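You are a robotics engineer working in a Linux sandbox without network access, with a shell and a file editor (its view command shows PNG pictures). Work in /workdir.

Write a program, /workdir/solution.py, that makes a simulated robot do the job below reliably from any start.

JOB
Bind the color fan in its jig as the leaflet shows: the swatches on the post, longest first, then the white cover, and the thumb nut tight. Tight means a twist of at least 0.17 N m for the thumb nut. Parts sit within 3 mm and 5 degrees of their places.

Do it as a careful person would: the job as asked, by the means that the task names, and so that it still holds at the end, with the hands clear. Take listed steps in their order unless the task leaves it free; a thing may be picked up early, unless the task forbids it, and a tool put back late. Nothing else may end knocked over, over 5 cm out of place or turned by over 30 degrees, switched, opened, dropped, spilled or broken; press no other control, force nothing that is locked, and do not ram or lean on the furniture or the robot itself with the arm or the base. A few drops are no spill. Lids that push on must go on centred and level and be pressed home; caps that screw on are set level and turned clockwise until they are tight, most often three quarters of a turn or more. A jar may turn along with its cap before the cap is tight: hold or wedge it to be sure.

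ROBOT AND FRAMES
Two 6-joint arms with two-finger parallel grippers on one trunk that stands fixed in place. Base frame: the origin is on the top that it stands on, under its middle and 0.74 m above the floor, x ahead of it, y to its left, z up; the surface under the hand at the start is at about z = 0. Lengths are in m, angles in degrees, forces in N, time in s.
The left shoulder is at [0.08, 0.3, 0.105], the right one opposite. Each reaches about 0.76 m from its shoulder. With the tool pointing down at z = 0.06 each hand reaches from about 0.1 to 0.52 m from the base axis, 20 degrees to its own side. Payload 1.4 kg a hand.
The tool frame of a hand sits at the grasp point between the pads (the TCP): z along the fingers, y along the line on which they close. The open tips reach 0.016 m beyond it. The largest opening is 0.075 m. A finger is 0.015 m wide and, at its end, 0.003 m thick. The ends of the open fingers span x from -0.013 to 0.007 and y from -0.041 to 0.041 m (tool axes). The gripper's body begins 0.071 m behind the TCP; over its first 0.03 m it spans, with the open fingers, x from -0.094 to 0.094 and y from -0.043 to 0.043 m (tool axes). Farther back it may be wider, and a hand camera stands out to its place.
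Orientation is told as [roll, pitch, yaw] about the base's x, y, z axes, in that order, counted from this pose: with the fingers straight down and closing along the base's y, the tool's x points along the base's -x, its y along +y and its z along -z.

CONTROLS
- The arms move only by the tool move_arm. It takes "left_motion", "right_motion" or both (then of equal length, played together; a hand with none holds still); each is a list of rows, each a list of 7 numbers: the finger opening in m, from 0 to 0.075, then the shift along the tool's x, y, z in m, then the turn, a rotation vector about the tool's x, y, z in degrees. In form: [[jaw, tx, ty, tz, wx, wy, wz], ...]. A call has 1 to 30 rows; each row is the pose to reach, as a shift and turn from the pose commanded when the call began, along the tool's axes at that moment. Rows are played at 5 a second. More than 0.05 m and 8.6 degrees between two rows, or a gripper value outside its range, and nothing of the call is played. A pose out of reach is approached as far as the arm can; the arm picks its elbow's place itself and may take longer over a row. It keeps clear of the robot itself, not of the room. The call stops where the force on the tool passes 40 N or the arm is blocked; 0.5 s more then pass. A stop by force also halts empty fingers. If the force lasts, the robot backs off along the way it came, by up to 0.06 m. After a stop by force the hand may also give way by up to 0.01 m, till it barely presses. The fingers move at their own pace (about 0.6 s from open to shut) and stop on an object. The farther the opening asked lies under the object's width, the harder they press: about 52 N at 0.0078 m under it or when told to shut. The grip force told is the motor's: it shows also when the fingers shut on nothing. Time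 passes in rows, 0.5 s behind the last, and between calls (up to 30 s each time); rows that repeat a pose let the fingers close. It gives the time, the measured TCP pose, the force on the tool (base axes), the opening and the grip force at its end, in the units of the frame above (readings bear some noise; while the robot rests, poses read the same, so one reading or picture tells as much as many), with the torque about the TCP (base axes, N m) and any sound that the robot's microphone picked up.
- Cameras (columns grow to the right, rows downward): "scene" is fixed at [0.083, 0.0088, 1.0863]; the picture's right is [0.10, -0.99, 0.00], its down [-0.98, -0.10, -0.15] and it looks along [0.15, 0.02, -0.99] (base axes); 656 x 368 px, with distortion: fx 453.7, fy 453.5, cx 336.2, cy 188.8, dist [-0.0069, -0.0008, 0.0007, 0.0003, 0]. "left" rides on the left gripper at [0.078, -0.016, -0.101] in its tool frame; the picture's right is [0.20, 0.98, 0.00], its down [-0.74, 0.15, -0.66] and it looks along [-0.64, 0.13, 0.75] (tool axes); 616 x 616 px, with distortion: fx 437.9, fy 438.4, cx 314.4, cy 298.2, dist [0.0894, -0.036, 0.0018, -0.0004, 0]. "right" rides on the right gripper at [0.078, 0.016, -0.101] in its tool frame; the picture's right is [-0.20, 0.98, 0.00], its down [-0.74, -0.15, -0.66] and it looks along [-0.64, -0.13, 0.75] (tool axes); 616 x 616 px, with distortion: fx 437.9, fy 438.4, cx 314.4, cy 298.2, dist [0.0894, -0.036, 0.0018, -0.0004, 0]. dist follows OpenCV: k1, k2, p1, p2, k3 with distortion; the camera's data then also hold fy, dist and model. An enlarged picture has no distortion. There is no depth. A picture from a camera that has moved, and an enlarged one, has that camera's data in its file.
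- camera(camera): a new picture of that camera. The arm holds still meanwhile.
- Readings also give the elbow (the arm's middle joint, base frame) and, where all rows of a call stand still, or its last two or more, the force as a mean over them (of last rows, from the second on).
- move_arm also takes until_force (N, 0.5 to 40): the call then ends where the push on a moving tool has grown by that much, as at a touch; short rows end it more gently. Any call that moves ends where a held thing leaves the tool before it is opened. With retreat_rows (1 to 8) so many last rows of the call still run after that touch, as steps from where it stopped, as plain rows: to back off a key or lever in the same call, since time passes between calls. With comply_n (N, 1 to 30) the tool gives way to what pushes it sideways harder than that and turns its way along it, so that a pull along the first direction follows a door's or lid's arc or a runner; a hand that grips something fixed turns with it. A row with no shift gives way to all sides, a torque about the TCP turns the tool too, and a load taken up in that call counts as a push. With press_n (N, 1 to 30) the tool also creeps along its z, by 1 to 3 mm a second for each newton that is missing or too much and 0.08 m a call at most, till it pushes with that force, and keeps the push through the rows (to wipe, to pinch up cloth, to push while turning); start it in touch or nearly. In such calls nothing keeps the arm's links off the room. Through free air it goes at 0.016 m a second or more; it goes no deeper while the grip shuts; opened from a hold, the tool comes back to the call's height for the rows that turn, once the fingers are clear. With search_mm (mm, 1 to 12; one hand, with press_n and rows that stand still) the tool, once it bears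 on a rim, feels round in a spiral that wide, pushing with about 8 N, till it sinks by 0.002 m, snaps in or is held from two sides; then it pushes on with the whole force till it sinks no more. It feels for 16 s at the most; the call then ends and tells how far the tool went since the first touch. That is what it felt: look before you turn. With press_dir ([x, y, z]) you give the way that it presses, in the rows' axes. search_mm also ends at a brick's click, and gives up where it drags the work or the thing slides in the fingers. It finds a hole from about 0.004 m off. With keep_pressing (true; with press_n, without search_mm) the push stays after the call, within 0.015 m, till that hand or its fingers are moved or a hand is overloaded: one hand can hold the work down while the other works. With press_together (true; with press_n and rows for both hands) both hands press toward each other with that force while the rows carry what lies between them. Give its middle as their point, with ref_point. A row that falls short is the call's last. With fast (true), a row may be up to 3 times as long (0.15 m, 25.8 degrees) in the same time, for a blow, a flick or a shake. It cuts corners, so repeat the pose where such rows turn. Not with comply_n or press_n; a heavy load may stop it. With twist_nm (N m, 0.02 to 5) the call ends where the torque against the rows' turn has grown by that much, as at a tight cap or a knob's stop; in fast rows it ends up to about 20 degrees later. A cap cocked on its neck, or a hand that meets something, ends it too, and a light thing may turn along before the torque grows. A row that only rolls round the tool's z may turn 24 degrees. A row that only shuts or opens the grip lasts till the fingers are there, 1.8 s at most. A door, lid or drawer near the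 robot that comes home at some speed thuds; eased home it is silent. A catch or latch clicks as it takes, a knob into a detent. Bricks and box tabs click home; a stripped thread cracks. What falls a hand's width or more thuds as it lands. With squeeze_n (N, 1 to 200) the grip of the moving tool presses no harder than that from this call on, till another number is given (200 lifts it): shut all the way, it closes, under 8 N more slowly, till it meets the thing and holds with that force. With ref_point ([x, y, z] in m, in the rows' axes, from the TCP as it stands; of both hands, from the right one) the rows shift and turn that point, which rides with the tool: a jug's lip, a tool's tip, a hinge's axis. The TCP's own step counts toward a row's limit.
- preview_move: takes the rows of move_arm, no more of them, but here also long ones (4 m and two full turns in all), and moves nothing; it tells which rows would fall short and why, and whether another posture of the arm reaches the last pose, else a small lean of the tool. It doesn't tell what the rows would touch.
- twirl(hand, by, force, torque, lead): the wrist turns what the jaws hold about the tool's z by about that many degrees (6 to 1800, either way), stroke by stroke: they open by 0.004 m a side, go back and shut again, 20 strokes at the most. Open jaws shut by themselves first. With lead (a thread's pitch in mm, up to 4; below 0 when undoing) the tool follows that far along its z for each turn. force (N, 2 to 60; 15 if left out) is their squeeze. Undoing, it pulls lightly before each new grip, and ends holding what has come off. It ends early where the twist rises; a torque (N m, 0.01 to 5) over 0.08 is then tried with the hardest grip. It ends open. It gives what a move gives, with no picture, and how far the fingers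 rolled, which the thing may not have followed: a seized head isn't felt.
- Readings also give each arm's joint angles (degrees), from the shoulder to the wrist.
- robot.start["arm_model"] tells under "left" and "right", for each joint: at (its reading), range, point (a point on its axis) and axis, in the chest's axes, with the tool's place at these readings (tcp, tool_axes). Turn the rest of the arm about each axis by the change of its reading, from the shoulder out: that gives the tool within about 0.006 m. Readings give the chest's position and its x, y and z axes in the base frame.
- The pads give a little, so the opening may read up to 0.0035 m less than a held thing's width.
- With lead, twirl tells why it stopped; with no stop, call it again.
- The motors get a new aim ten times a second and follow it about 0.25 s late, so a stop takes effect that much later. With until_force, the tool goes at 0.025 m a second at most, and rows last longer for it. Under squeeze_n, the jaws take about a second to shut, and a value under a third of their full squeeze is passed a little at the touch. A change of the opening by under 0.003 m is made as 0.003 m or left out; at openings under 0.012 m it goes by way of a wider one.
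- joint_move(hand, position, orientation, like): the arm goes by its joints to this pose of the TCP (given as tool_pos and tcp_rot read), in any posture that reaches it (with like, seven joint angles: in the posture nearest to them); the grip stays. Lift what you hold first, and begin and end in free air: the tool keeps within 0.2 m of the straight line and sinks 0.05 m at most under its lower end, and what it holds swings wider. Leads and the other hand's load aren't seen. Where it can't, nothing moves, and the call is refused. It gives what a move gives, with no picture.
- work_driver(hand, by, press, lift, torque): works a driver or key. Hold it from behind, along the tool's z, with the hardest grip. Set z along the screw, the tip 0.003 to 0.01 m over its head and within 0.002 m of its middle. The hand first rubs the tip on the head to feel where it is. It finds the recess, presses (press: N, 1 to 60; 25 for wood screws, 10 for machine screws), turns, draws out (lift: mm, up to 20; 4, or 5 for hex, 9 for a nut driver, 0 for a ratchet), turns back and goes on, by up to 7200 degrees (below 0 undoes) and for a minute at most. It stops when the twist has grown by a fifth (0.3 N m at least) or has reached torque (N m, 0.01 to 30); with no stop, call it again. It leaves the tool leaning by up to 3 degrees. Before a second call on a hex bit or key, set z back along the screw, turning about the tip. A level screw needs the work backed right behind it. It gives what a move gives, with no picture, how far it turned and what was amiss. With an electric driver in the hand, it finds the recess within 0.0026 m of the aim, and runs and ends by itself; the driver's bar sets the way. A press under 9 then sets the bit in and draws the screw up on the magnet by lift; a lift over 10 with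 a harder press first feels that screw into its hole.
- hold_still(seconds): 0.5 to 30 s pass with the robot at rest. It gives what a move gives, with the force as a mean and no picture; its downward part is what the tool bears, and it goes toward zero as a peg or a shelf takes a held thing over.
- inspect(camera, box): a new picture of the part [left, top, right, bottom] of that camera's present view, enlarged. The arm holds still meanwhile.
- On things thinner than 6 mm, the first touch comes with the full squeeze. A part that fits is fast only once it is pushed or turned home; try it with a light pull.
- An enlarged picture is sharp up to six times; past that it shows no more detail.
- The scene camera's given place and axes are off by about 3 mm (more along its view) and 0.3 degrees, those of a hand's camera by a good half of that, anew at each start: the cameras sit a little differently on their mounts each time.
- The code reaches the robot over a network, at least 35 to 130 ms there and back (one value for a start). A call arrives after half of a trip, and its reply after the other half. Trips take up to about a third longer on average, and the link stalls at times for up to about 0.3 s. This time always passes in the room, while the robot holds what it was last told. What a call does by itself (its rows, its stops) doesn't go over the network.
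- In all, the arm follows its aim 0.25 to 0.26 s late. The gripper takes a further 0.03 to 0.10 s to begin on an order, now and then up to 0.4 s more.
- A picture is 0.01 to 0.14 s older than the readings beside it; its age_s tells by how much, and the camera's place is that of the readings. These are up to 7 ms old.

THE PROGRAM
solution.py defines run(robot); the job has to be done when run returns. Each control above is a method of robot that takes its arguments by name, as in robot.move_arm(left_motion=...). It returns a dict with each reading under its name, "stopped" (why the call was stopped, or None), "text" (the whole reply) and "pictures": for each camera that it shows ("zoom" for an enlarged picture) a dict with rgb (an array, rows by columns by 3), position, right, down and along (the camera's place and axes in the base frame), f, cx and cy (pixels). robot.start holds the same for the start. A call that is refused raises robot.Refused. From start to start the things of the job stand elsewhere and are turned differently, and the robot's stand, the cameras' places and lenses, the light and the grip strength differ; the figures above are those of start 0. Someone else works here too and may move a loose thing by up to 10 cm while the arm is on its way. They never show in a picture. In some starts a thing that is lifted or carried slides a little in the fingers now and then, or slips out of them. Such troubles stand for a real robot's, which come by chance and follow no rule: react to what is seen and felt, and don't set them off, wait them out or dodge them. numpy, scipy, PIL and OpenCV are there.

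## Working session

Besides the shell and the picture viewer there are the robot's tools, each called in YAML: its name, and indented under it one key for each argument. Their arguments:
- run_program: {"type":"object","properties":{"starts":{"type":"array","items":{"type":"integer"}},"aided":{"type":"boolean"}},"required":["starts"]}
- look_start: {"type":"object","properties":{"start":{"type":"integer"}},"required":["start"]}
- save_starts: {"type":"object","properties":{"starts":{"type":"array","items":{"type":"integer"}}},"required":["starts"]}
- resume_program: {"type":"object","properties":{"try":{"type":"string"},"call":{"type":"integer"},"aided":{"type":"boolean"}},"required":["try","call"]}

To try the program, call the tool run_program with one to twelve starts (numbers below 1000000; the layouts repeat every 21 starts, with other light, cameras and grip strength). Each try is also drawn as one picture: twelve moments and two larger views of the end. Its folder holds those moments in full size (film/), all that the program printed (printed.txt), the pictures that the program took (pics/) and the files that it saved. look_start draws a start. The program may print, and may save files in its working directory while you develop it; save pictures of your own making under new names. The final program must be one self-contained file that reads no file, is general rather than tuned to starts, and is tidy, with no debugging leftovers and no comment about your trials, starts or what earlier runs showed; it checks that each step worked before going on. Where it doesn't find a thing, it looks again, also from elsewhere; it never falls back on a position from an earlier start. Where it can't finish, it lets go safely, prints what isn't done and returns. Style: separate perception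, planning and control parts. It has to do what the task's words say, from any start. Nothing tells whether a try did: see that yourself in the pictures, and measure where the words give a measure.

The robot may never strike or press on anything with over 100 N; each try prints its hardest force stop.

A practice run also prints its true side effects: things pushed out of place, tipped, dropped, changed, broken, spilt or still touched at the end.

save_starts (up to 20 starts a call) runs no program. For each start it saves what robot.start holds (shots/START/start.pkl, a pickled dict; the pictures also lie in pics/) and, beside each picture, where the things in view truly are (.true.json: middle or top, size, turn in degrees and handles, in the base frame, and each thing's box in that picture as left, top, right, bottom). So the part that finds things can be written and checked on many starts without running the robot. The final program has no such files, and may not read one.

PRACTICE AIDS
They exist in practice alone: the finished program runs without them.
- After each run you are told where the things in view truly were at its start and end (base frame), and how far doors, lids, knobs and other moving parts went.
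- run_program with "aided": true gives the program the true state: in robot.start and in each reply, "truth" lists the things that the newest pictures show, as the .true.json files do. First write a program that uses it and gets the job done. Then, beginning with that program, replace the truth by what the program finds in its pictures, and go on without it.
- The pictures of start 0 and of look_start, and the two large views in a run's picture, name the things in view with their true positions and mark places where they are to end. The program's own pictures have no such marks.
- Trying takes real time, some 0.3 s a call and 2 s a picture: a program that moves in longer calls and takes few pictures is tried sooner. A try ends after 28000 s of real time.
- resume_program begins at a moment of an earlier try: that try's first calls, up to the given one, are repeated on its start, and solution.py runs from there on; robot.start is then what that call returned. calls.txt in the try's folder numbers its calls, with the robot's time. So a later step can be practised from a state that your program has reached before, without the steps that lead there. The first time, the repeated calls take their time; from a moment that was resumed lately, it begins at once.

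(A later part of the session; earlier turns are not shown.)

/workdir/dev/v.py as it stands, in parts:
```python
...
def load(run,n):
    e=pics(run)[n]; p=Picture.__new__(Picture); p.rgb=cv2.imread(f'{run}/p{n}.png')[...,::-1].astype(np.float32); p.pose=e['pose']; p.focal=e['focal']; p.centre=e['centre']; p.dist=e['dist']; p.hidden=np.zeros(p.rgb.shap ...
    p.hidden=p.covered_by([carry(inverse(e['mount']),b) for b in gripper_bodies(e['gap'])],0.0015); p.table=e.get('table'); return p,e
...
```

```bash
cd /workdir/dev; cat p6_hand.py p7_job.py
```

```text
# --------------------------------------------------------------------------------------
# Control: one hand
# --------------------------------------------------------------------------------------

class Trouble(Exception):
    """A step did not work out."""


class Hand:
    """Moves one hand in the frame of the map and takes its pictures."""

    def __init__(self, robot, side, readings):
        self.robot, self.side, self.readings = robot, side, readings
        self.arm = Arm(robot.start["arm_model"][side], np.array(robot.start["chest position"]))
        self.mount = inverse(self.read) @ Picture(robot.start["pictures"][side]).pose
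        self.aim = self.read    # the pose last commanded
        self.lead = 0.0         # by how much that lay above the tool, when last in free air
        self.jaw = WIDE_OPEN
        self.part = None        # the part between the fingers
        self.held = None        # its pose in the tool's frame
        self.calibrated = False

    def reading(self, name):
        return self.readings[f"{self.side}_{name}"]

    @property
    def read(self):
        """The tool's pose as the motors tell it."""
        rotation = Rotation.from_euler("xyz", self.reading("tcp_rot"), degrees=True)
        return frame(rotation.as_matrix(), self.reading("tool_pos")) @ FINGERS_DOWN

    @property
    def angles(self):
        return np.radians(np.array(self.reading("joint angles"))[JOINTS])

    @property
    def pose(self):
        """The best estimate of the tool's true pose."""
        return self.arm.true_pose(self.angles, self.read)

    @property
    def gap(self):
        return self.reading("finger_gap")

    def holds(self, part):
        return self.jaw == 0 and abs(self.gap - part.width) < 0.005

    def height_over(self, jig):
        """How high the held part is in the frame of the jig."""
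        return (inverse(jig) @ self.pose @ self.held)[2, 3]

    def spheres(self):
        """Spheres that fill the hand and what it holds."""
        if self.part is None:
            return hand_spheres(self.jaw)
        points = carry(self.held, body_of(self.part))
        return np.vstack([hand_spheres(self.gap), np.c_[points, np.full(len(points), 0.002)]])

    def note(self, reply):
        self.readings.update({name: value for name, value in reply.items() if name != "pictures"})
        return reply

    def play(self, poses, **options):
        """Command one pose of the motors' tool after the other."""
        for first in range(0, len(poses), 30):
            chunk = poses[first:first + 30]
            steps = [to_step(inverse(self.aim) @ pose) for pose in chunk]
            rows = [[self.jaw, *step[:3].tolist(), *np.degrees(step[3:]).tolist()] for step in steps]
            reply = self.note(self.robot.move_arm(**{f"{self.side}_motion": rows}, **options))
            self.aim = self.read if reply["stopped"] or "out of reach" in reply["text"] else chunk[-1]
            if reply["stopped"]:
                raise Trouble(reply["stopped"])

    def line_to(self, aim, pace):
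        way, angle = gap_between(self.aim, aim)
        count = int(max(way / pace, angle / min(6.0, 400 * pace))) + 1
        return [blend(self.aim, aim, (i + 1) / count) for i in range(count)]

    def step_to(self, goal):
        """The step of the motors' tool that takes the true tool to `goal`."""
        angles, room = self.arm.solve([self.pose, goal])
        if room.min() < -60:
            return inverse(self.pose) @ goal
        here, there = self.arm.chain(angles)[0]
        return inverse(here) @ there

    def glide(self, goal, pace=0.008):
        """Go straight to a true pose, taking off any push that the hand still gives."""
        self.play(self.line_to(self.read @ self.step_to(goal), pace))

    def nudge(self, goal, pace=0.003):
        """From free air, go a little further to a true pose, keeping the lead that the joints' friction needs."""
        self.lead = (self.aim - self.read)[2, 3]
        self.play(self.line_to(self.aim @ self.step_to(goal), pace))

    def aim_anew(self, goal):
        """The command for a true pose, when the last nudge has been held up on its way down."""
        return shift(z=self.lead - (self.aim - self.read)[2, 3]) @ self.aim @ self.step_to(goal)

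    def dab(self, goal, lift):
        """Take the push off what holds the hand up, and come down anew toward a true pose."""
        aim = self.aim_anew(goal)
        self.play([shift(z=lift) @ self.aim] + [shift(z=share * lift) @ aim for share in np.linspace(1, 0, 6)])

    def wriggle(self, goal, radius):
        """Push toward a true pose and stroke to and fro across it, so that a hole finds its way over an edge."""
        aim = self.aim_anew(goal)
        stroke = radius * np.array([0.7, 1, 0.3, -0.7, -1, -0.3])
        self.play([shift(*way * direction) @ aim for direction in circle(1.0, 3) for way in stroke] + [aim])

    def swing(self, route, pace=0.03):
        """Move through rows of joint angles."""
        path = []
        for start, end in zip([self.angles, *route], route):
            poses = self.arm.chain(np.linspace(start, end, 9))[0]
            way, angle = np.max([gap_between(a, b) for a, b in zip(poses, poses[1:])], 0) * 8
            count = int(max(way / pace, angle / 6.5)) + 1
            path += list(self.arm.chain(np.linspace(start, end, count + 1)[1:])[0])
        self.aim = self.read
        offset = inverse(self.arm.chain(self.angles)[0][0]) @ self.read
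        self.play([pose @ offset for pose in path])
        self.aim = self.read
        if np.abs(self.angles - route[-1]).max() > np.radians(6):
            raise Trouble(f"the {self.side} arm did not get where it was sent")

    def set_jaw(self, opening):
        self.jaw = float(opening)
        if opening:
            self.part = None
        self.play([self.aim] * 3)

    def calibrate_mount(self):
        """Find from the sight of the fingertips where the camera truly sits."""
        reply = self.robot.inspect(camera=self.side, box=[150, 110, 480, 440])
        self.mount = measure_mount(Picture(reply["pictures"]["zoom"]), self.mount, self.gap)

    def learn(self, fit, pose, doubt=0):
        """Refine the arm's model from a fit of a thing whose true pose is known within `doubt`."""
        self.arm.learn(self.angles, self.read, inverse(self.pose) @ fit.pose, pose, fit.covariance + doubt)

    def look(self, region=None):
        """A picture, or an enlarged region of one, placed in the map and with the hand marked as hidden."""
        if region is None:
            picture = Picture(self.robot.camera(camera=self.side)["pictures"][self.side])
        else:
            picture = Picture(self.robot.inspect(camera=self.side, box=region)["pictures"]["zoom"])
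        picture.pose = self.pose @ self.mount
        picture.hidden = picture.covered_by([carry(inverse(self.mount), body)
                                             for body in gripper_bodies(self.gap)], 0.0015)
        return picture


# --------------------------------------------------------------------------------------
# Control: the job
# --------------------------------------------------------------------------------------

ATTEMPTS = 4
DABS = 0.0016 * np.array([(0, 0), (0, 0), (1, 0), (-1, 0), (0, 1), (0, -1), (0, 0), (1.8, 0), (-1.8, 0), (0, 0)])
TIGHT = 0.25    # N m; the job asks for 0.17


def part_way(seen, wanted, gain):
    """A pose at the wanted height that makes good only a share of the other differences."""
    pose = blend(seen, wanted, gain)
    pose[2, 3] = wanted[2, 3]
    return pose


class Job:
    def __init__(self, robot):
        self.robot = robot
        readings = {name: value for name, value in robot.start.items() if name != "pictures"}
        self.hands = {side: Hand(robot, side, readings) for side in ("left", "right")}
        self.world = Map()
        self.planner = Planner(self.world, {side: hand.arm for side, hand in self.hands.items()})

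    # Getting about

    def travel(self, hand, goal):
        route = self.planner.route(hand.side, hand.angles, goal, hand.spheres(), hand.part)
        if route is None:
            raise Trouble(f"there is no clear way for the {hand.side} arm")
        hand.swing(route)

    def park(self, hand):
        if np.abs(hand.angles - PARKED).max() > 0.1:
            self.travel(hand, PARKED)

    def take_turn(self, side):
        """Give one hand the table."""
        for other in self.hands.values():
            if other.side != side:
                self.park(other)
        return self.hands[side]

    def rise(self, hand):
        """Straight up out of the things, then on to the height of the ways."""
        height = carry(hand.pose, TIP * Z)[2]
        if height < POST_TOP:
            hand.glide(shift(z=0.015) @ hand.pose, 0.004)
        if height < HOVER - 0.008:
            hand.swing([self.planner.hover(hand.side, hand.pose)], 0.01)

    # Finding things

    def scene_pictures(self):
        """The scene camera's view of the table in enlarged pieces, then as a whole."""
        whole = Picture(self.robot.camera(camera="scene")["pictures"]["scene"])
        pictures = [Picture(self.robot.inspect(camera="scene", box=region)["pictures"]["zoom"])
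                    for region in tiles_of(whole)] + [whole]
        for picture in pictures:
            picture.hide([body for hand in self.hands.values() for body in hand.arm.bodies(hand.angles)], 0.008)
        return pictures

    def survey(self, earlier=()):
        for hand in self.hands.values():
            self.park(hand)
        self.world.read_overview(self.scene_pictures() + list(earlier))

    def search(self, found):
        """Look from above, then with each hand's camera, until `found()`."""
        self.survey()
        for side, posture in itertools.product(self.hands, SEARCH_POSTURES):
            if found():
                break
            hand = self.take_turn(side)
            route = self.planner.route(side, hand.angles, posture, hand.spheres())
            if route and self.planner.is_roomy(side, posture, hand.spheres()):
                hand.swing(route)
                self.world.read_picture(hand.look())
        return found()

    def calibrate(self, hand):
        """Learn from a look at the jig how the arm differs from its readings."""
        hand.calibrate_mount()
        self.travel(hand, self.planner.jig_view(hand.side))
        fit = measure_jig(hand.look(), self.world.jig, spread(0.02, 5, 5), self.world.stack,
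                          (0.018, 0.012, *COARSE))
        if fit is None:
            raise Trouble("the jig is not where it was seen")
        hand.learn(fit, self.world.jig)
        hand.calibrated = True

    # Picking up and putting down

    def sight(self, hand, part, grasp):
        """Go over a part and find it. Gives its pose as this hand sees it, or None if it has moved."""
        expected = self.world.loose[part]
        if abs(hand.jaw - opening_for(part)) > 0.001:
            hand.set_jaw(opening_for(part))
        self.travel(hand, self.planner.hover(hand.side, expected @ grasp.pose))
        picture = hand.look()
        fit = self.world.locate(picture, part)
        self.world.read_picture(picture)
        if fit is None:
            if self.world.loose[part] is expected:
                del self.world.loose[part]
            return None
        if part is NUT:
            fit = fit._replace(pose=fit.pose @ turn(Z, yaw_of(inverse(fit.pose) @ expected)))
        if self.world.note_part(part, fit.pose):
            hand.learn(fit, self.world.loose[part], spread((0.02, 0.02, 0.0005), 0.3, 20))
        way, angle = gap_between(expected, self.world.loose[part])
        return self.world.loose[part] if way < 0.015 and angle < 6 else None

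    def follow(self, hand, part, pose):
        """Measure again a part that the hand is coming down on."""
        picture = hand.look()
        fit = measure_part(picture, part, pose, spread(0.003, 1, 1.5), (0.005, *FINE))
        if not is_plain(picture, part, fit):
            raise Trouble(f"the {part.name} is not where it was a moment ago")
        return fit.pose

    def grip(self, hand, part, pose, grasp):
        """Come down on a part and shut the fingers on it."""
        hand.glide(pose @ shift(z=0.022) @ grasp.pose)
        for height in (0.008, 0.0, 0.0, 0.0, 0.0, 0.0):
            pose = self.follow(hand, part, pose)
            goal = pose @ shift(z=height) @ grasp.pose
            miss = np.abs((inverse(pose) @ (hand.pose - goal))[:3, 3])
            if not height and (miss < (0.002, 0.002, 0.001)).all():
                break
            hand.nudge(part_way(hand.pose, goal, 0.8))
        if miss.max() > 0.004:
            raise Trouble(f"the hand does not get to the {part.name}")
        if abs(depth_of(part, grasp.pose)) < 0.001 and pose[2, 3] < RAIL_TOP / 2:
            hand.nudge(shift(z=-0.0015) @ hand.pose)
        held = inverse(hand.pose) @ pose
        hand.set_jaw(0)
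        if not hand.holds(part):
            raise Trouble(f"the fingers missed the {part.name}")
        hand.part, hand.held = part, shift(y=-held[1, 3]) @ held

    def check_hold(self, hand, picture, anew=False):
        """See whether the part has slid in the fingers; if so, measure in an enlargement how it lies."""
        part, before = hand.part, hand.pose @ hand.held
        fits = (measure_part(picture, part, before, doubt, reaches)
                for doubt, reaches in ((spread(0.002, 2, 1.5), FINE), (spread(0.008, 8, 4), COARSE)))
        fit = next((fit for fit in fits if is_plain(picture, part, fit)), None)
        if fit is None or not hand.holds(part):
            raise Trouble(f"the {part.name} is not seen in the fingers")
        if anew or has_moved(picture, before, fit.pose):
            middle = (carry(fit.pose, part.height * Z) + carry(hand.pose, TIP * Z)) / 2
            closer = hand.look(region_round(picture, middle, 210))
            doubt = fit.covariance + spread(0.001, 0.3, 0.3)
            fit = measure_part(closer, part, fit.pose, doubt, (0.0008, 0.0005, 0.0003))
            hand.held = inverse(hand.pose) @ fit.pose

    def set_down(self, hand, spot):
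        part = hand.part
        goal = spot @ letting_go(part, inverse(hand.held))
        self.travel(hand, self.planner.hover(hand.side, goal))
        hand.glide(shift(z=0.015) @ goal)
        hand.glide(shift(z=-0.003) @ goal, 0.003)
        hand.glide(hand.pose)
        self.world.loose[part] = spot
        hand.set_jaw(opening_for(part))

    # Work at the post

    def view_jig(self, hand, jig):
        """The jig's pose as a hand that holds a part over it sees it."""
        picture = hand.look()
        self.check_hold(hand, picture)
        hidden = picture.covered_by([carry(inverse(hand.mount) @ hand.held, body_of(hand.part))], 0.001)
        for doubt, reaches in ((spread(0.0015, 0.7, 0.7), FINE), (spread(0.005, 2, 2), COARSE)):
            fit = measure_jig(picture, jig, doubt, self.world.stack, reaches, hidden)
            if fit is not None:
                return fit.pose
        raise Trouble("the jig is not seen under the hand")

    def thread_on(self, hand):
        """Bring the held part's hole over the post's tip and onto it. Gives the jig's pose as seen there."""
        part, jig = hand.part, self.world.jig
        tip = flat(POST_TOP * Z, self.planner.nut_heading(hand.side, hand.held) if part is NUT else 0)

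        def toward(offset, gain):
            pose = part_way(hand.pose @ hand.held, jig @ shift(*offset) @ tip, gain)
            return pose @ inverse(hand.held)

        self.travel(hand, self.planner.hover(hand.side, jig @ tip @ inverse(hand.held)))
        for height, gain in ((0.011, 1.0), (0.004, 0.7), (-0.006, 0.6)):
            jig = self.view_jig(hand, jig)
            if not self.planner.suits_post(hand.side, part, hand.held):
                raise Trouble(f"the {part.name} lies badly in the fingers")
            hand.nudge(toward((0, 0, height), gain), 0.003 if height > 0 else 0.002)
        for x, y in DABS:
            if hand.height_over(jig) < POST_TOP - 0.003:
                return jig
            jig = self.view_jig(hand, jig)
            hand.dab(toward((x, y, -0.006), 0.75), 0.010)
        raise Trouble(f"the {part.name} does not go over the post")

    def lower(self, hand, jig):
        """Take a swatch down the post, past the step, and let go of it over its seat."""
        def toward(height):
            return part_way(hand.pose @ hand.held, jig @ shift(z=height), 0.6) @ inverse(hand.held)

        part = hand.part
        hand.nudge(toward(POST_STEP - 0.005), 0.002)
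        for radius in (0.002, 0.003, 0.002, 0.003):
            if hand.height_over(jig) > POST_STEP - 0.0009:
                hand.dab(toward(POST_STEP - 0.005), 0.008)
            if hand.height_over(jig) > POST_STEP - 0.0009:
                hand.wriggle(toward(POST_STEP - 0.004), radius)
        release = part.seat + max(0.0, depth_of(part, inverse(hand.held)))
        if release + 0.002 < hand.height_over(jig) < POST_STEP - 0.0009:
            hand.nudge(toward(release))
        self.world.loose[part] = hand.pose @ hand.held
        hand.set_jaw(part.width + 0.012)

    def is_seated(self, hand, part, jig):
        picture = hand.look()
        fit = measure_jig(picture, jig, spread(0.003, 1, 1), self.world.stack + [part], (0.005, *FINE))
        if fit is None:
            return False
        seat = fit.pose @ shift(z=part.seat)
        fit = measure_part(picture, part, seat, spread((0.0004, 0.0004, 0.003), 1.5, 2), (0.004, *FINE))
        way, angle = gap_between(seat, fit.pose)
        return is_plain(picture, part, fit) and way < 0.0045 and angle < 3.5

    def bind(self, hand, jig):
        """Finish with a held part that has the post in its hole."""
        part = hand.part
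        if part is NUT:
            self.tighten(hand, jig)
        else:
            self.lower(hand, jig)
        hand.glide(shift(z=ABOVE_POST - carry(hand.pose, TIP * Z)[2]) @ hand.pose)
        if not self.is_seated(hand, part, jig):
            raise Trouble(f"the {part.name} is not seen on its seat")
        self.world.add_to_stack(part)

    def tighten(self, hand, jig):
        raise SystemExit

    # The order of things

    def try_part(self, part):
        """One go at bringing a part to its seat, or to a better place to take it from."""
        if part not in self.world.loose and not self.search(lambda: part in self.world.loose):
            raise Trouble(f"the {part.name} is not found")
        plan = self.planner.choose(part)
        if plan is None:
            del self.world.loose[part]
            raise Trouble(f"the {part.name} lies where no hand can take it")
        try:
            self.carry_out(plan, part)
        except Trouble:
            self.planner.failures.append((part, plan))
            raise

    def carry_out(self, plan, part):
        hand = self.take_turn(plan.side)
        if not hand.calibrated:
            self.calibrate(hand)
        pose = self.sight(hand, part, plan.grasp)
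        if pose is None:
            return
        if not self.world.is_on_post(pose):
            self.grip(hand, part, pose, plan.grasp)
            self.rise(hand)
            self.check_hold(hand, hand.look(), True)
            if plan.spot is None:
                self.bind(hand, self.thread_on(hand))
            else:
                self.set_down(hand, plan.spot)
        elif part is not NUT and self.is_seated(hand, part, self.world.jig):
            self.world.add_to_stack(part)
        else:  # it hangs on the post; lifting it could take the whole fan out of the jig
            self.grip(hand, part, pose, plan.grasp)
            self.bind(hand, self.view_jig(hand, self.world.jig))
        self.rise(hand)

    def recover(self):
        """After a trouble, end with both hands empty and up."""
        for hand in self.hands.values():
            part = hand.part
            if part is not None:
                pose = hand.pose @ hand.held
                on_post = self.world.is_on_post(pose)
                self.world.loose[part] = pose if on_post else flat((*pose[:2, 3], 0), yaw_of(pose))
                if hand.holds(part) and not on_post:
                    self.rise(hand)
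                    spot = self.planner.spot_for(hand.side, part, hand.held, pose)
                    self.set_down(hand, self.world.loose[part] if spot is None else spot)
            if hand.jaw == 0:
                hand.set_jaw(opening_for(COVER))
            self.rise(hand)

    def work(self):
        self.survey(self.scene_pictures())
        if self.world.jig is None and not self.search(lambda: self.world.jig is not None):
            raise Trouble("the jig is not found")
        for part in PARTS:
            for _ in range(ATTEMPTS):
                try:
                    self.try_part(part)
                except Trouble as trouble:
                    print(f"Trying again: {trouble}.")
                    self.recover()
                if part in self.world.stack:
                    break
            else:
                raise Trouble(f"the {part.name} could not be brought to its seat")


def run(robot):
    Job(robot).work()
```

```bash
cd /workdir/dev; cat trace.py dbg.py e7.py v.py b.sh build.sh; cat ../runs/018_start2/log.txt
```

```text
# ---- debugging hooks
import time,traceback
PICS=[]
def _wrap(cls,name,show):
    f=getattr(cls,name) if cls else globals()[name]
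    def g(*a,**k):
        try: r=f(*a,**k)
        except Trouble as e: print('   !',name,e); raise
        t=show(r,*a,**k)
        if t is not None: print(t)
        return r
    if cls: setattr(cls,name,g)
    else: globals()[name]=g
def _fs(f): return '%.2f '%agreement(f)+' '.join('%s %d/%d'%(k[:2],f.found[k],f.expected[k]) for k in f.found)
def _pl(p): return '(%.0f %.0f %.1f y%.1f l%.1f)'%(*p[:3,3]*1e3,yaw_of(p),lean_of(p))
def _gd(g): R=g.pose; return 'x%.0f h%.0f p%.0f r%.0f d%.1f'%(carry(R,TIP*Z)[0]*1e3,np.degrees(np.arctan2(R[0,1],R[1,1])),-np.degrees(np.arcsin(R[2,0])),np.degrees(np.arcsin(R[2,1])),depth_of(SWATCHES[0],R)*1e3)
def _look(p,h,region=None):
    p.n=len(PICS); p.call=h.robot.n
    PICS.append(dict(call=h.robot.n,side=h.side,pose=p.pose,focal=p.focal,centre=p.centre,dist=p.dist,mount=h.mount,gap=h.gap,part=h.part and h.part.name,held=h.held,region=region,fits=[],read=h.read,aim=h.aim,stack=len(JOB[0].world.stack)))
    cv2.imwrite('p%d.png'%p.n,p.rgb[...,::-1].astype(np.uint8),[cv2.IMWRITE_PNG_COMPRESSION,1])
def _fit(kind):
    def show(f,p,*a,**k):
        if hasattr(p,'n') and f is not None: PICS[p.n]['fits'].append((a[0].name if kind=='part' else 'jig',f.pose))
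        p.last=getattr(p,'last',{}); p.last[kind]=f; LAST[kind]=(getattr(p,'n',-1),f)
    return show
LAST={}; JOB=[]
def _lf(kind): n,f=LAST[kind]; return 'p%d '%n+(_fs(f) if f is not None else 'none')
_wrap(Hand,'look',_look); _wrap(None,'measure_part',_fit('part')); _wrap(None,'measure_jig',_fit('jig'))
_wrap(Planner,'choose',lambda r,s,part:'#%d PLAN %s %s'%(JOB[0].robot.n,part.name,r and '%s %s %s'%(r.side,_gd(r.grasp),'' if r.spot is None else _pl(r.spot))))
_wrap(Map,'read_overview',lambda r,w,p:'overview %d pics jig %s leaflet %s '%(len(p),w.jig is not None and _pl(w.jig),w.leaflet is not None and _pl(w.leaflet))+' '.join(k.colour+_pl(v) for k,v in w.loose.items()))
_wrap(Map,'locate',lambda r,w,p,part:' locate p%d %s'%(p.n,r and _pl(r.pose)+' '+_fs(r)))
_wrap(Job,'calibrate',lambda r,j,h:' calibrated %s %s %s'%(h.side,_lf('jig'),st(inverse(j.world.jig)@LAST['jig'][1].pose)))
_wrap(Job,'follow',lambda r,j,h,part,pose:' follow %s tips %s %s'%(_pl(r),(carry(inverse(r)@h.pose,TIP*Z)*1e3).round(1),_lf('part')))
def _on(j,h,jig): return '%s lag %s'%(st(inverse(jig)@h.pose@h.held),((h.read-h.aim)[:3,3]*1e3).round(1))
def _vj(r,j,h,jig):
    LAST['J']=r; return ' #%d post %s held %s jig %s | %s | %s'%(j.robot.n,_on(j,h,r),(h.held[:3,3]*1e3).round(1),((inverse(j.world.jig)@r)[:3,3]*1e3).round(1),_lf('part'),_lf('jig'))
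_wrap(Job,'view_jig',_vj)
_wrap(Hand,'wriggle',lambda r,h,g,rad:' #%d wriggled %s'%(h.robot.n,_on(0,h,LAST['J'])))
_wrap(Hand,'dab',lambda r,h,g,l:' #%d dabbed %s'%(h.robot.n,_on(0,h,LAST['J'])))
_wrap(Hand,'nudge',lambda r,h,g,p=0:' #%d nudged %s'%(h.robot.n,_on(0,h,LAST['J'])) if h.part and h.height_over(LAST['J'])<0.048 else None)
_wrap(Job,'check_hold',lambda r,j,h,p,anew=False:' held %s depth %.1f %s'%(st(h.held)[:21],depth_of(h.part,inverse(h.held))*1e3,_lf('part')) if anew or LAST['part'][0]!=p.n else None)
_wrap(Job,'is_seated',lambda r,j,h,part,jig:' SEATED %s %s %s %s t=%.0f'%(r,part.name,st(inverse(LAST['jig'][1].pose@shift(z=part.seat))@LAST['part'][1].pose) if LAST['jig'][1] else 'nojig',_lf('part'),h.readings['clock']))
_init=Job.__init__
def _init2(s,robot): _init(s,robot); JOB.append(s)
Job.__init__=_init2
_run=run
def _state(j): return dict(world=dict(jig=j.world.jig,leaflet=j.world.leaflet,loose={k.name:v for k,v in j.world.loose.items()},rests={k.name:v for k,v in j.world.rests.items()},stack=[k.name for k in j.world.stack]),hands={k:dict(errors=h.arm.errors,doubt=h.arm.doubt,mount=h.mount,jaw=h.jaw,cal=h.calibrated,part=h.part and h.part.name,held=h.held) for k,h in j.hands.items()})
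def _restore(j,s):
    N={p.name:p for p in PARTS}; w=s['world']; W=j.world; W.jig,W.leaflet=w['jig'],w['leaflet']; W.loose={N[k]:v for k,v in w['loose'].items()}; W.rests={N[k]:v for k,v in w['rests'].items()}; W.stack=[N[k] for k in w['stack']]
    for k,d in s['hands'].items(): h=j.hands[k]; h.arm.errors,h.arm.doubt,h.mount,h.jaw,h.calibrated,h.part,h.held=d['errors'],d['doubt'],d['mount'],d['jaw'],d['cal'],d['part'] and N[d['part']],d['held']
STATES={}
_try=Job.try_part
def _try2(j,part): STATES[j.robot.n]=_state(j); pickle.dump(STATES,open('states.pkl','wb')); pickle.dump(PICS,open('pics.pkl','wb')); return _try(j,part)
_tt=Job.tighten
def _tt2(j,h,jig): STATES[j.robot.n]=dict(_state(j),jig=jig,aim=h.aim,side=h.side); print('TIGHTEN at',j.robot.n,_on(j,h,jig)); return _tt(j,h,jig)
Job.tighten=_tt2
Job.try_part=_try2
def run(robot):
    out=sys.stdout; sys.stdout=open('log.txt','w',buffering=1); t0=time.time()
    try: _run(Spy(robot))
    except BaseException: traceback.print_exc(file=sys.stdout)
    finally:
        pickle.dump(PICS,open('pics.pkl','wb')); pickle.dump(STATES,open('states.pkl','wb')); print('real time %.0f'%(time.time()-t0)); sys.stdout=out
        print(''.join(l[:200] for l in open('log.txt').readlines()[-3:]))
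def resume_job(robot,folder,start,call):
    S=pickle.load(open(f'/workdir/shots/{start}/start.pkl','rb')); now={k:v for k,v in robot.start.items() if k not in('pictures','arm_model')}
    R=Spy(robot); R.start=S; j=Job(R); s=pickle.load(open(f'/workdir/runs/{folder}/states.pkl','rb'))[call]; _restore(j,s)
    for h in j.hands.values(): h.readings.update(now); h.aim=h.read
    if 'left_tool_pos' not in now: h.note(R.hold_still(seconds=0.5))
    for h in j.hands.values(): h.aim=h.read
    if 'aim' in s: j.hands[s['side']].aim=s['aim']
    return j,s
import pickle,sys,os
def draw(pic,pose,outline,reach=0.001,hidden=None,im=None,col=(0,255,0)):
    hidden=pic.hidden if hidden is None else hidden
    if im is None:
        im=pic.rgb[...,::-1].clip(0,255).astype(np.uint8).copy()
        cs,_=cv2.findContours(hidden,cv2.RETR_LIST,cv2.CHAIN_APPROX_NONE); cv2.drawContours(im,cs,-1,(255,0,255),1)
    for e in outline(inverse(pose)[:3,3],reach):
        if not len(e.points): continue
        t=trace_edges(pic,pose,e,reach,hidden)
        if t is None: continue
        P,px,n,f=t; uv=pic.pixels(carry(pose,P)); m=np.abs(((uv-px)*n).sum(1))
        for a,ok,mm in zip(uv,f,m):
            cv2.circle(im,(int(a[0]*16),int(a[1]*16)),20,col if ok and mm<1.2 else (0,0,255),-1,cv2.LINE_AA,4)
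    return im
def tool_read(r,h):
    return frame(Rotation.from_euler('xyz',r[h+'_tcp_rot'],degrees=True).as_matrix(),r[h+'_tool_pos'])@FINGERS_DOWN
def sheet(ims,cols,f='/workdir/m.png',width=1850):
    h=max(i.shape[0] for i in ims);w=max(i.shape[1] for i in ims)
    W=np.zeros((h*((len(ims)+cols-1)//cols),w*cols,3),np.uint8)
    for k,i in enumerate(ims): W[(k//cols)*h:(k//cols)*h+i.shape[0],(k%cols)*w:(k%cols)*w+i.shape[1]]=i
    if W.shape[1]>width: W=cv2.resize(W,None,fx=width/W.shape[1],fy=width/W.shape[1],interpolation=cv2.INTER_AREA)
    cv2.imwrite(f,W)
def st(pose):
    s=to_step(pose); return '[%6.2f %6.2f %6.2f | %5.2f %5.2f %5.2f]'%(*(s[:3]*1e3),*np.degrees(s[3:]))
np.set_printoptions(precision=4,suppress=True,linewidth=200)
class Spy:
    def __init__(s,robot,f='calls.log'): s.r=robot; s.start=robot.start; s.Refused=robot.Refused; s.f=open(f,'w',buffering=1); s.n=0
    def __getattr__(s,name):
        def call(**kw):
            s.n+=1; t0=__import__('time').time(); r=getattr(s.r,name)(**kw); print('%4.1f'%(__import__('time').time()-t0),end=' ',file=s.f)
            side='left' if ('left_motion' in kw or kw.get('hand')=='left') else 'right'
            if side+'_tool_pos' in r and name!='preview_move':
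                m=kw.get(side+'_motion'); o={k:v for k,v in kw.items() if 'motion' not in k}
                a='' if m is None else '%dx jaw %.0f %s %s'%(len(m),m[-1][0]*1e3,(np.array(m[-1][1:4])*1e3).round(1).tolist(),np.round(m[-1][4:],1).tolist())
                print(s.n,'%.1f'%r['clock'],name,side[0],a,o or '','->',(np.array(r[side+'_tool_pos'])*1e3).round(1).tolist(),r[side+'_tcp_rot'],'F',r[side+'_force'],'T',r[side+'_wrist_torque'],'q',[r[side+'_joint angles'][i] for i in(0,1,3,4,5,6)],'%.1f'%(r[side+'_finger_gap']*1e3),r[side+'_grasp_force'],r['stopped'] or '',
                      ' | '.join(l for l in r['text'].split('\n') if not l.startswith(('clock','left_','right_','chest','left joints','right joints','stopped'))),file=s.f)
            else: print(s.n,name,kw if name!='preview_move' else r['text'],file=s.f)
            return r
        return call

DABS=DABS[:2]
def _work(j):
    j.survey(j.scene_pictures()); plan=j.planner.choose(NUT); h=j.take_turn(plan.side); j.calibrate(h)
    pose=j.sight(h,NUT,plan.grasp); j.grip(h,NUT,pose,plan.grasp); j.rise(h); j.check_hold(h,h.look(),True)
    try: j.thread_on(h)
    except Trouble: pass
    jig=LAST['J']; STATES[j.robot.n]=dict(_state(j),jig=jig,aim=h.aim,side=h.side); print('STATE',j.robot.n); h.look()
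    for kw in (dict(by=120,lead=1),dict(by=360,lead=1),dict(by=360,lead=1,torque=0.25),dict(by=720,lead=1,torque=0.25)):
        r=h.note(j.robot.twirl(hand=h.side,force=15,**kw)); h.aim=h.read
        print('#%d'%j.robot.n,kw,r['stopped'],[l for l in r['text'].split('\n') if not l.startswith(('left_','right_','chest'))],_on(j,h,jig),'gap %.1f'%(h.gap*1e3))
        p=h.look(); f=measure_part(p,NUT,h.pose@h.held,spread(0.004,5,1),COARSE); print('  nut',st(inverse(jig)@f.pose),_fs(f)); h.look(region_round(p,f.pose[:3,3],200))
Job.work=_work
# usage: v.py run n n n ...  (draws logged fits); suffix r = raw
for f in('p1_common','p1b_shapes','p2_fit','p3_outline','p3b_map','dbg'): exec(open(f'/workdir/dev/{f}.py').read())
import glob
PN={p.name:p for p in PARTS}
def rundir(a): return sorted(glob.glob('/workdir/runs/'+a+'*'))[-1]
_C={}
def pics(run):
    if run not in _C: _C[run]=pickle.load(open(run+'/pics.pkl','rb'))
    return _C[run]
def load(run,n):
    e=pics(run)[n]; p=Picture.__new__(Picture); p.rgb=cv2.imread(f'{run}/p{n}.png')[...,::-1].astype(np.float32); p.pose=e['pose']; p.focal=e['focal']; p.centre=e['centre']; p.dist=e['dist']; p.hidden=np.zeros(p.rgb.shape[:2],np.uint8)
    p.hidden=p.covered_by([carry(inverse(e['mount']),b) for b in gripper_bodies(e['gap'])],0.0015); p.table=e.get('table'); return p,e
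if __name__=='__main__':
    run=rundir(sys.argv[1]); ims=[]
    for a in sys.argv[2:]:
        n=int(a.strip('r')); p,e=load(run,n); im=p.rgb[...,::-1].astype(np.uint8).copy()
        if 'r' not in a:
            im=draw(p,np.eye(4),lambda e,r:[]); hid=p.hidden
            for name,pose in dict(e['fits']).items():
                rel=inverse(p.pose)@pose
                if name=='jig': im=draw(p,rel,jig_outline,im=im,col=(255,255,0),hidden=hid)
                else:
                    im=draw(p,rel,part_outline(PN[name],p.table_colour),im=im)
                    if e['part']: hid=p.covered_by([carry(rel,body_of(PN[name]))],0.001)
        cv2.putText(im,'p%d'%n,(5,20),0,0.7,(0,255,255),2); ims.append(im)
    sheet(ims,3 if len(ims)!=4 else 2)
#!/bin/bash
/workdir/dev/build.sh p1_common p1b_shapes p2_fit p3_outline p3b_map p4_arm p5_plan p6_hand p7_job "$@"
#!/bin/bash
# usage: build.sh part1 part2 ...   (names in dev/ without .py)
cd /workdir; : > solution.py
for f in "$@"; do cat dev/$f.py >> solution.py; done
python -m py_compile solution.py && echo built $(wc -l < solution.py)
overview 10 pics jig (318 -23 0.0 y-90.0 l0.0) leaflet (524 -38 0.0 y-7.9 l0.0) red(249 -269 12.0 y-111.0 l0.0) orange(319 216 12.0 y-94.0 l0.0) yellow(182 218 12.0 y-94.0 l0.0) green(304 -312 12.0 y-111.0 l0.0) blue(250 200 12.0 y-94.0 l0.0) white(172 -279 12.0 y-111.0 l0.0) brass(458 -16 0.0 y0.0 l0.0)
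#12 PLAN thumb nut right x0 h70 p-0 r0 d-4.0 
 calibrated right p0 0.95 en 77/77 pi 26/32 po 68/75 si 90/90 [ -5.18   3.50   0.28 |  0.04  0.66  3.34]
 locate p1 (459 -22 -7.2 y0.1 l4.3) 0.97 br 16/16 en 34/36 ho 24/24 si 19/20
 follow (459 -23 -7.3 y0.0 l4.0) tips [ 1.7 -0.9 27. ] p2 0.86 br 19/20 en 30/36 ho 24/24 si 13/20
 follow (458 -23 -8.2 y0.0 l4.3) tips [-0.9  1.   8.9] p3 0.75 br 17/21 en 23/36 ho 19/24 si 17/20
 follow (459 -24 -8.4 y0.0 l4.5) tips [-0.8  1.3  7.4] p4 0.70 br 16/21 en 24/36 ho 19/24 si 12/20
 follow (459 -25 -8.3 y-0.0 l4.7) tips [-0.7  1.3  7.3] p5 0.77 br 17/21 en 25/36 ho 22/24 si 14/20
 follow (458 -24 -9.8 y0.0 l5.2) tips [-0.8  1.8  8.1] p6 0.72 br 16/21 en 25/36 ho 19/24 si 13/20
 follow (459 -25 -9.1 y-0.0 l5.2) tips [-0.7  1.6  7.8] p7 0.71 br 15/21 en 21/36 ho 21/24 si 15/20
 held [ -3.36  -1.44  24.58 depth -8.2 p9 0.78 br 13/15 en 11/16 ho 22/24 si 12/19
 #39 post [  0.16   0.03  68.07 | -0.08  1.15 -160.08] lag [0. 0. 0.] held [-3.4 -1.4 24.6] jig [-0.4  0.6 -0.2] | p10 0.80 br 12/13 en 11/16 ho 19/24 si 15/18 | p10 0.97 en 46/46 pi 30/32 po 68/71 si 62/64
 #41 post [ -1.42   1.08  57.77 | -0.03  0.54 -159.85] lag [1.3 0.8 0.5] held [-3.4 -1.4 24.6] jig [ 0.3  0.9 -0.5] | p11 0.78 br 14/14 en 11/16 ho 18/24 si 13/18 | p11 0.96 en 45/45 pi 30/32 po 63/66 si 58/62
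 #43 post [ -0.53  -1.54  49.30 | -0.08 -0.31 -159.87] lag [-0.3  0.7 -0.1] held [-3.4 -1.4 24.6] jig [ 0.4  0.9 -0.3] | p12 0.86 br 12/13 en 11/15 ho 19/24 si 18/18 | p12 0.95 en 43/43 pi 30/32 po 60/63 si 57/62
 #44 nudged [ -0.80  -0.60  41.21 | -0.22 -0.08 -159.86] lag [-0.3  1.3  1.1]
STATE 44
#46 {'by': 120, 'lead': 1} the grip shut on nothing ['clock: 82.7', 'fingers rolled: 100.0', 'strokes: 2', 'stopped: the grip shut on nothing'] [  5.10   0.86  38.59 | -3.40  1.40 105.21] lag [0. 0. 0.] gap 0.0
  nut [  6.39   3.29  37.92 | -4.66 -0.82 105.25] 0.20 br 2/11 en 5/24 si 2/10
#49 {'by': 360, 'lead': 1} the jaws are shut, and hold nothing ['clock: 85.0', 'fingers rolled: 0.0', 'strokes: 0', 'stopped: the jaws are shut, and hold nothing'] [  5.10   0.86  38.59 | -3.40  1.40 105.21] lag [0. 0. 0.] gap 0.0
  nut [  4.58   0.01  38.55 | -0.91  3.46 105.14] 0.15 br 1/12 en 4/26 si 2/10
#52 {'by': 360, 'lead': 1, 'torque': 0.25} the jaws are shut, and hold nothing ['clock: 87.5', 'fingers rolled: 0.0', 'strokes: 0', 'stopped: the jaws are shut, and hold nothing'] [  5.20   0.85  38.59 | -3.40  1.40 105.21] lag [0. 0. 0.] gap 0.0
  nut [  5.63   1.28  37.21 | -0.17  0.80 105.24] 0.23 br 3/11 en 5/26 si 3/10
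#55 {'by': 720, 'lead': 1, 'torque': 0.25} the jaws are shut, and hold nothing ['clock: 89.8', 'fingers rolled: 0.0', 'strokes: 0', 'stopped: the jaws are shut, and hold nothing'] [  5.20   0.85  38.59 | -3.40  1.40 105.21] lag [0. 0. 0.] gap 0.0
  nut [  6.79   2.33  38.71 | -1.57  0.07 105.25] 0.17 br 1/11 en 4/25 si 3/10
real time 385
```

```bash
cd /workdir; python dev/v.py 018_start2 1 3 7 9 12 13r; ls runs/018_start2 | head -50; cat runs/018_start2/printed.txt | tail -20
```

```text
calls.log
calls.txt
film
film.png
log.txt
p0.png
p1.png
p10.png
p11.png
p12.png
p13.png
p14.png
p15.png
p16.png
p17.png
p18.png
p19.png
p2.png
p20.png
p21.png
p3.png
p4.png
p5.png
p6.png
p7.png
p8.png
p9.png
pics
pics.pkl
printed.txt
solution.py
states.pkl
#55 {'by': 720, 'lead': 1, 'torque': 0.25} the jaws are shut, and hold nothing ['clock: 89.8', 'fingers rolled: 0.0', 'strokes: 0', 'stopped: the jaws are shut, and hold nothing'] [  5.20   0.85  38.5  nut [  6.79   2.33  38.71 | -1.57  0.07 105.25] 0.17 br 1/11 en 4/25 si 3/10
real time 385
```

View /workdir/m.png

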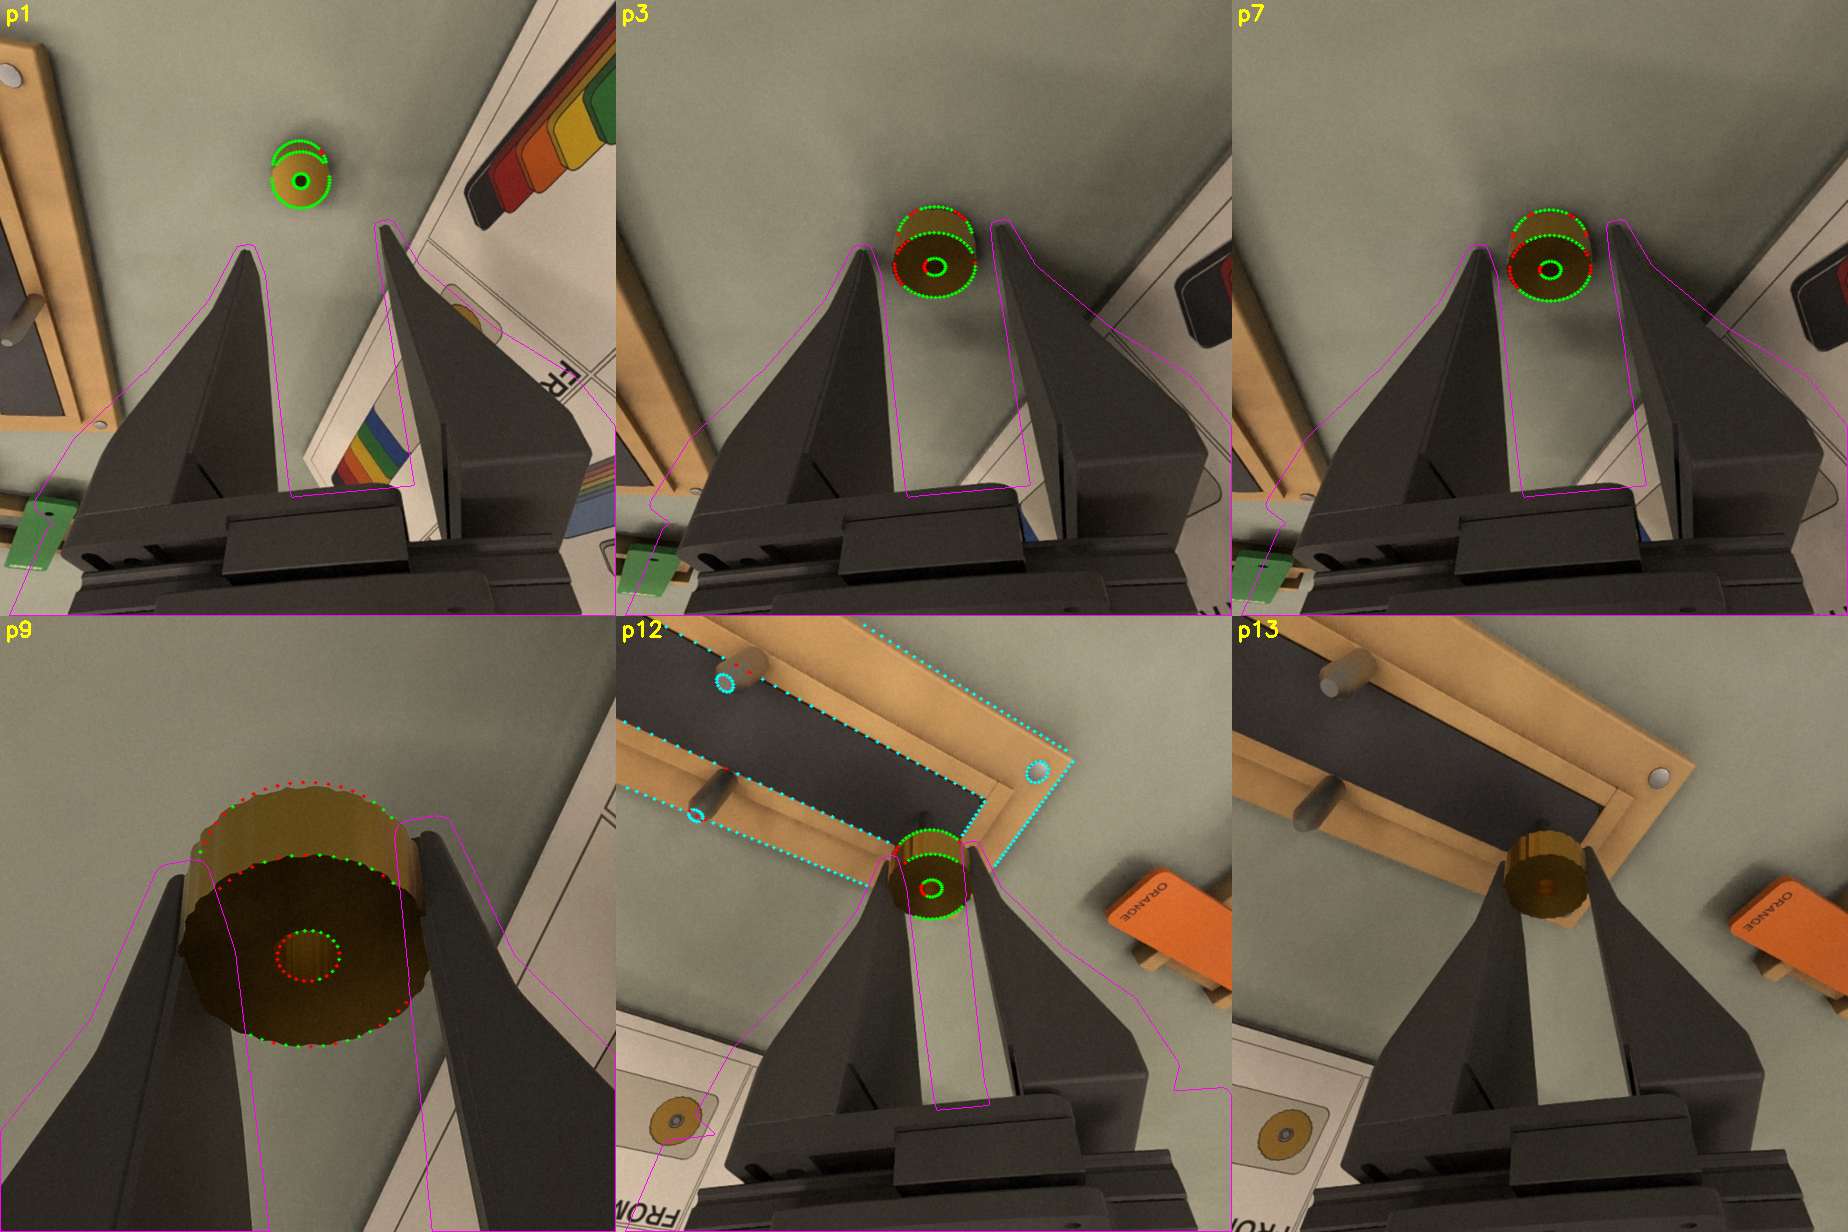

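```bash
cd /workdir; python - <<'E'
import json,glob
f=sorted(glob.glob('shots/2/pics/*scene*.true.json'))[0]
for t in json.load(open(f)) if isinstance(json.load(open(f)),list) else json.load(open(f)).get('things',json.load(open(f))):
    print(t)
E
grep -n "twirl" runs/018_start2/calls.log | cut -c1-400; tail -12 runs/018_start4/log.txt | cut -c1-300; python - <<'E'
import cv2,numpy as np
a=[cv2.imread('/workdir/runs/018_start%d/p%d.png'%(s,n)) for s,n in((2,9),(4,9))]
a=[np.clip((i/255.)**0.6*255,0,255).astype(np.uint8) for i in a]
cv2.imwrite('/workdir/m.png',np.hstack([cv2.resize(i[120:480,120:500],None,fx=2.4,fy=2.4,interpolation=cv2.INTER_CUBIC) for i in a]))
E
```

```text
{'name': 'red swatch', 'centre': [0.224, -0.334, 0.014], 'size': [0.17, 0.034, 0.004], 'yaw': -111.0, 'tilt': 0, 'foot_top_z': [0.012, 0.016], 'box': [403, 147, 446, 163]}
{'name': 'orange swatch', 'centre': [0.313, 0.153, 0.014], 'size': [0.156, 0.034, 0.004], 'yaw': -94.0, 'tilt': 0, 'foot_top_z': [0.012, 0.016], 'box': [228, 160, 286, 183]}
{'name': 'yellow swatch', 'centre': [0.178, 0.162, 0.014], 'size': [0.142, 0.034, 0.004], 'yaw': -94.0, 'tilt': 0, 'foot_top_z': [0.012, 0.016], 'box': [239, 209, 293, 231]}
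{'name': 'green swatch', 'centre': [0.288, -0.358, 0.014], 'size': [0.128, 0.034, 0.004], 'yaw': -111.0, 'tilt': 0, 'foot_top_z': [0.012, 0.016], 'box': [412, 124, 441, 139]}
{'name': 'blue swatch', 'centre': [0.245, 0.158, 0.014], 'size': [0.114, 0.034, 0.004], 'yaw': -94.0, 'tilt': 0, 'foot_top_z': [0.012, 0.016], 'box': [240, 185, 283, 206]}
{'name': 'fan front cover', 'centre': [0.161, -0.31, 0.014], 'size': [0.1, 0.034, 0.004], 'yaw': -111.0, 'tilt': 0, 'foot_top_z': [0.012, 0.016], 'box': [415, 172, 443, 186]}
{'name': 'thumb nut', 'centre': [0.459, -0.017, 0.008], 'size': [0.025, 0.025, 0.015], 'yaw': 5.0, 'tilt': 0, 'foot_top_z': [0.0, 0.015], 'box': [299, 103, 308, 113]}
{'name': 'drying rest', 'centre': [0.224, -0.334, 0.006], 'size': [0.07, 0.2, 0.012], 'yaw': -111.0, 'tilt': 0, 'foot_top_z': [0.0, 0.012], 'box': [418, 121, 445, 191]}
{'name': 'drying rest', 'centre': [0.245, 0.158, 0.006], 'size': [0.07, 0.2, 0.012], 'yaw': -94.0, 'tilt': 0, 'foot_top_z': [0.0, 0.012], 'box': [243, 159, 281, 234]}
{'name': 'fan back cover', 'centre': [0.318, -0.1, 0.028], 'size': [0.184, 0.034, 0.036], 'yaw': -90.0, 'tilt': 0, 'foot_top_z': [0.01, 0.046], 'box': [312, 133, 377, 160]}
{'name': 'fan leaflet', 'centre': [0.616, -0.053, 0.133], 'size': [0.42, 0.193, 0.265], 'yaw': -98.0, 'tilt': 0, 'foot_top_z': [0.0, 0.265], 'box': [197, -5, 380, 96]}
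46:108.4 46 82.7 twirl r  {'hand': 'right', 'force': 15, 'by': 120, 'lead': 1} -> [318.8, -25.2, 63.5] [-1.6, 2.4, -51.5] F [1.0, 0.4, 0.1] T [-0.04, 0.06, 0.03] q [39.0, 25.0, 88.5, 68.1, 87.6, 90.4] 0.0 44.1 the grip shut on nothing fingers rolled: 100.0 | strokes: 2
49:10.9 49 85.0 twirl r  {'hand': 'right', 'force': 15, 'by': 360, 'lead': 1} -> [318.8, -25.2, 63.5] [-1.6, 2.4, -51.5] F [0.3, 0.9, 0.2] T [-0.03, 0.01, 0.0] q [39.0, 25.0, 88.5, 68.1, 87.6, 90.4] 0.0 43.7 the jaws are shut, and hold nothing fingers rolled: 0.0 | strokes: 0
52:10.8 52 87.5 twirl r  {'hand': 'right', 'force': 15, 'by': 360, 'lead': 1, 'torque': 0.25} -> [318.8, -25.3, 63.5] [-1.6, 2.4, -51.5] F [1.4, 0.3, 1.6] T [-0.06, 0.03, 0.0] q [39.0, 25.0, 88.5, 68.1, 87.6, 90.4] 0.0 43.8 the jaws are shut, and hold nothing fingers rolled: 0.0 | strokes: 0
55: 9.8 55 89.8 twirl r  {'hand': 'right', 'force': 15, 'by': 720, 'lead': 1, 'torque': 0.25} -> [318.8, -25.3, 63.5] [-1.6, 2.4, -51.5] F [1.2, 0.7, 0.9] T [-0.01, 0.0, 0.0] q [39.0, 25.0, 88.5, 68.1, 87.6, 90.4] 0.0 43.4 the jaws are shut, and hold nothing fingers rolled: 0.0 | strokes: 0
 #47 post [  0.46   0.66  51.45 | -0.11  0.08 139.93] lag [0.9 0.3 2.9] held [-3.  -0.9 24.7] jig [-0.7 -0.2  0.5] | p12 0.90 br 12/14 en 27/31 ho 23/24 si 4/4 | p12 0.98 en 42/42 pi 23/25 po 56/58 si 62/62
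 #48 nudged [ -0.74   0.82  39.53 |  0.01  0.04 139.93] lag [1.4 1.3 2.5]
STATE 48
#50 {'by': 120, 'lead': 1} the grip shut on nothing ['clock: 101.8', 'fingers rolled: 100.0', 'strokes: 2', 'stopped: the grip shut on nothing'] [  4.69  -0.15  29.60 | -2.22 -5.86 16.30] lag [0. 0. 0.] gap 4.6
  nut [  6.06   6.77  27.70 |  0.23 -8.38 16.46] 0.31 br 2/9 en 3/20 si 7/10
#53 {'by': 360, 'lead': 1} None ['clock: 175.0', 'fingers rolled: 3.0', 'strokes: 3'] [  8.78   1.62  20.39 | -2.87 -5.83 15.32] lag [0. 0. 0.] gap 74.5
  nut [ -1.19  -5.15  17.26 | -8.10 -9.72 15.12] 0.08 br 1/18 en 3/36 ho 2/24 si 2/20
#56 {'by': 360, 'lead': 1, 'torque': 0.25} the grip shut on nothing ['clock: 192.0', 'fingers rolled: 0.0', 'strokes: 0', 'stopped: the grip shut on nothing'] [ 12.70   0.63  16.81 | -3.59 -6.34 15.03] lag [0. 0. 0.] gap 0.0
  nut [ 13.10   1.97  16.65 | -2.10 -6.32 15.12] 0.17 br 0/12 en 3/19 si 5/16
#59 {'by': 720, 'lead': 1, 'torque': 0.25} the jaws are shut, and hold nothing ['clock: 194.4', 'fingers rolled: 0.0', 'strokes: 0', 'stopped: the jaws are shut, and hold nothing'] [ 12.69   0.63  16.91 | -3.59 -6.34 15.03] lag [0. 0. 0.] gap 0.0
  nut [ 13.80   1.54  17.26 | -3.35 -6.43 15.05] 0.18 br 0/10 en 3/19 si 5/16
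real time 647
```

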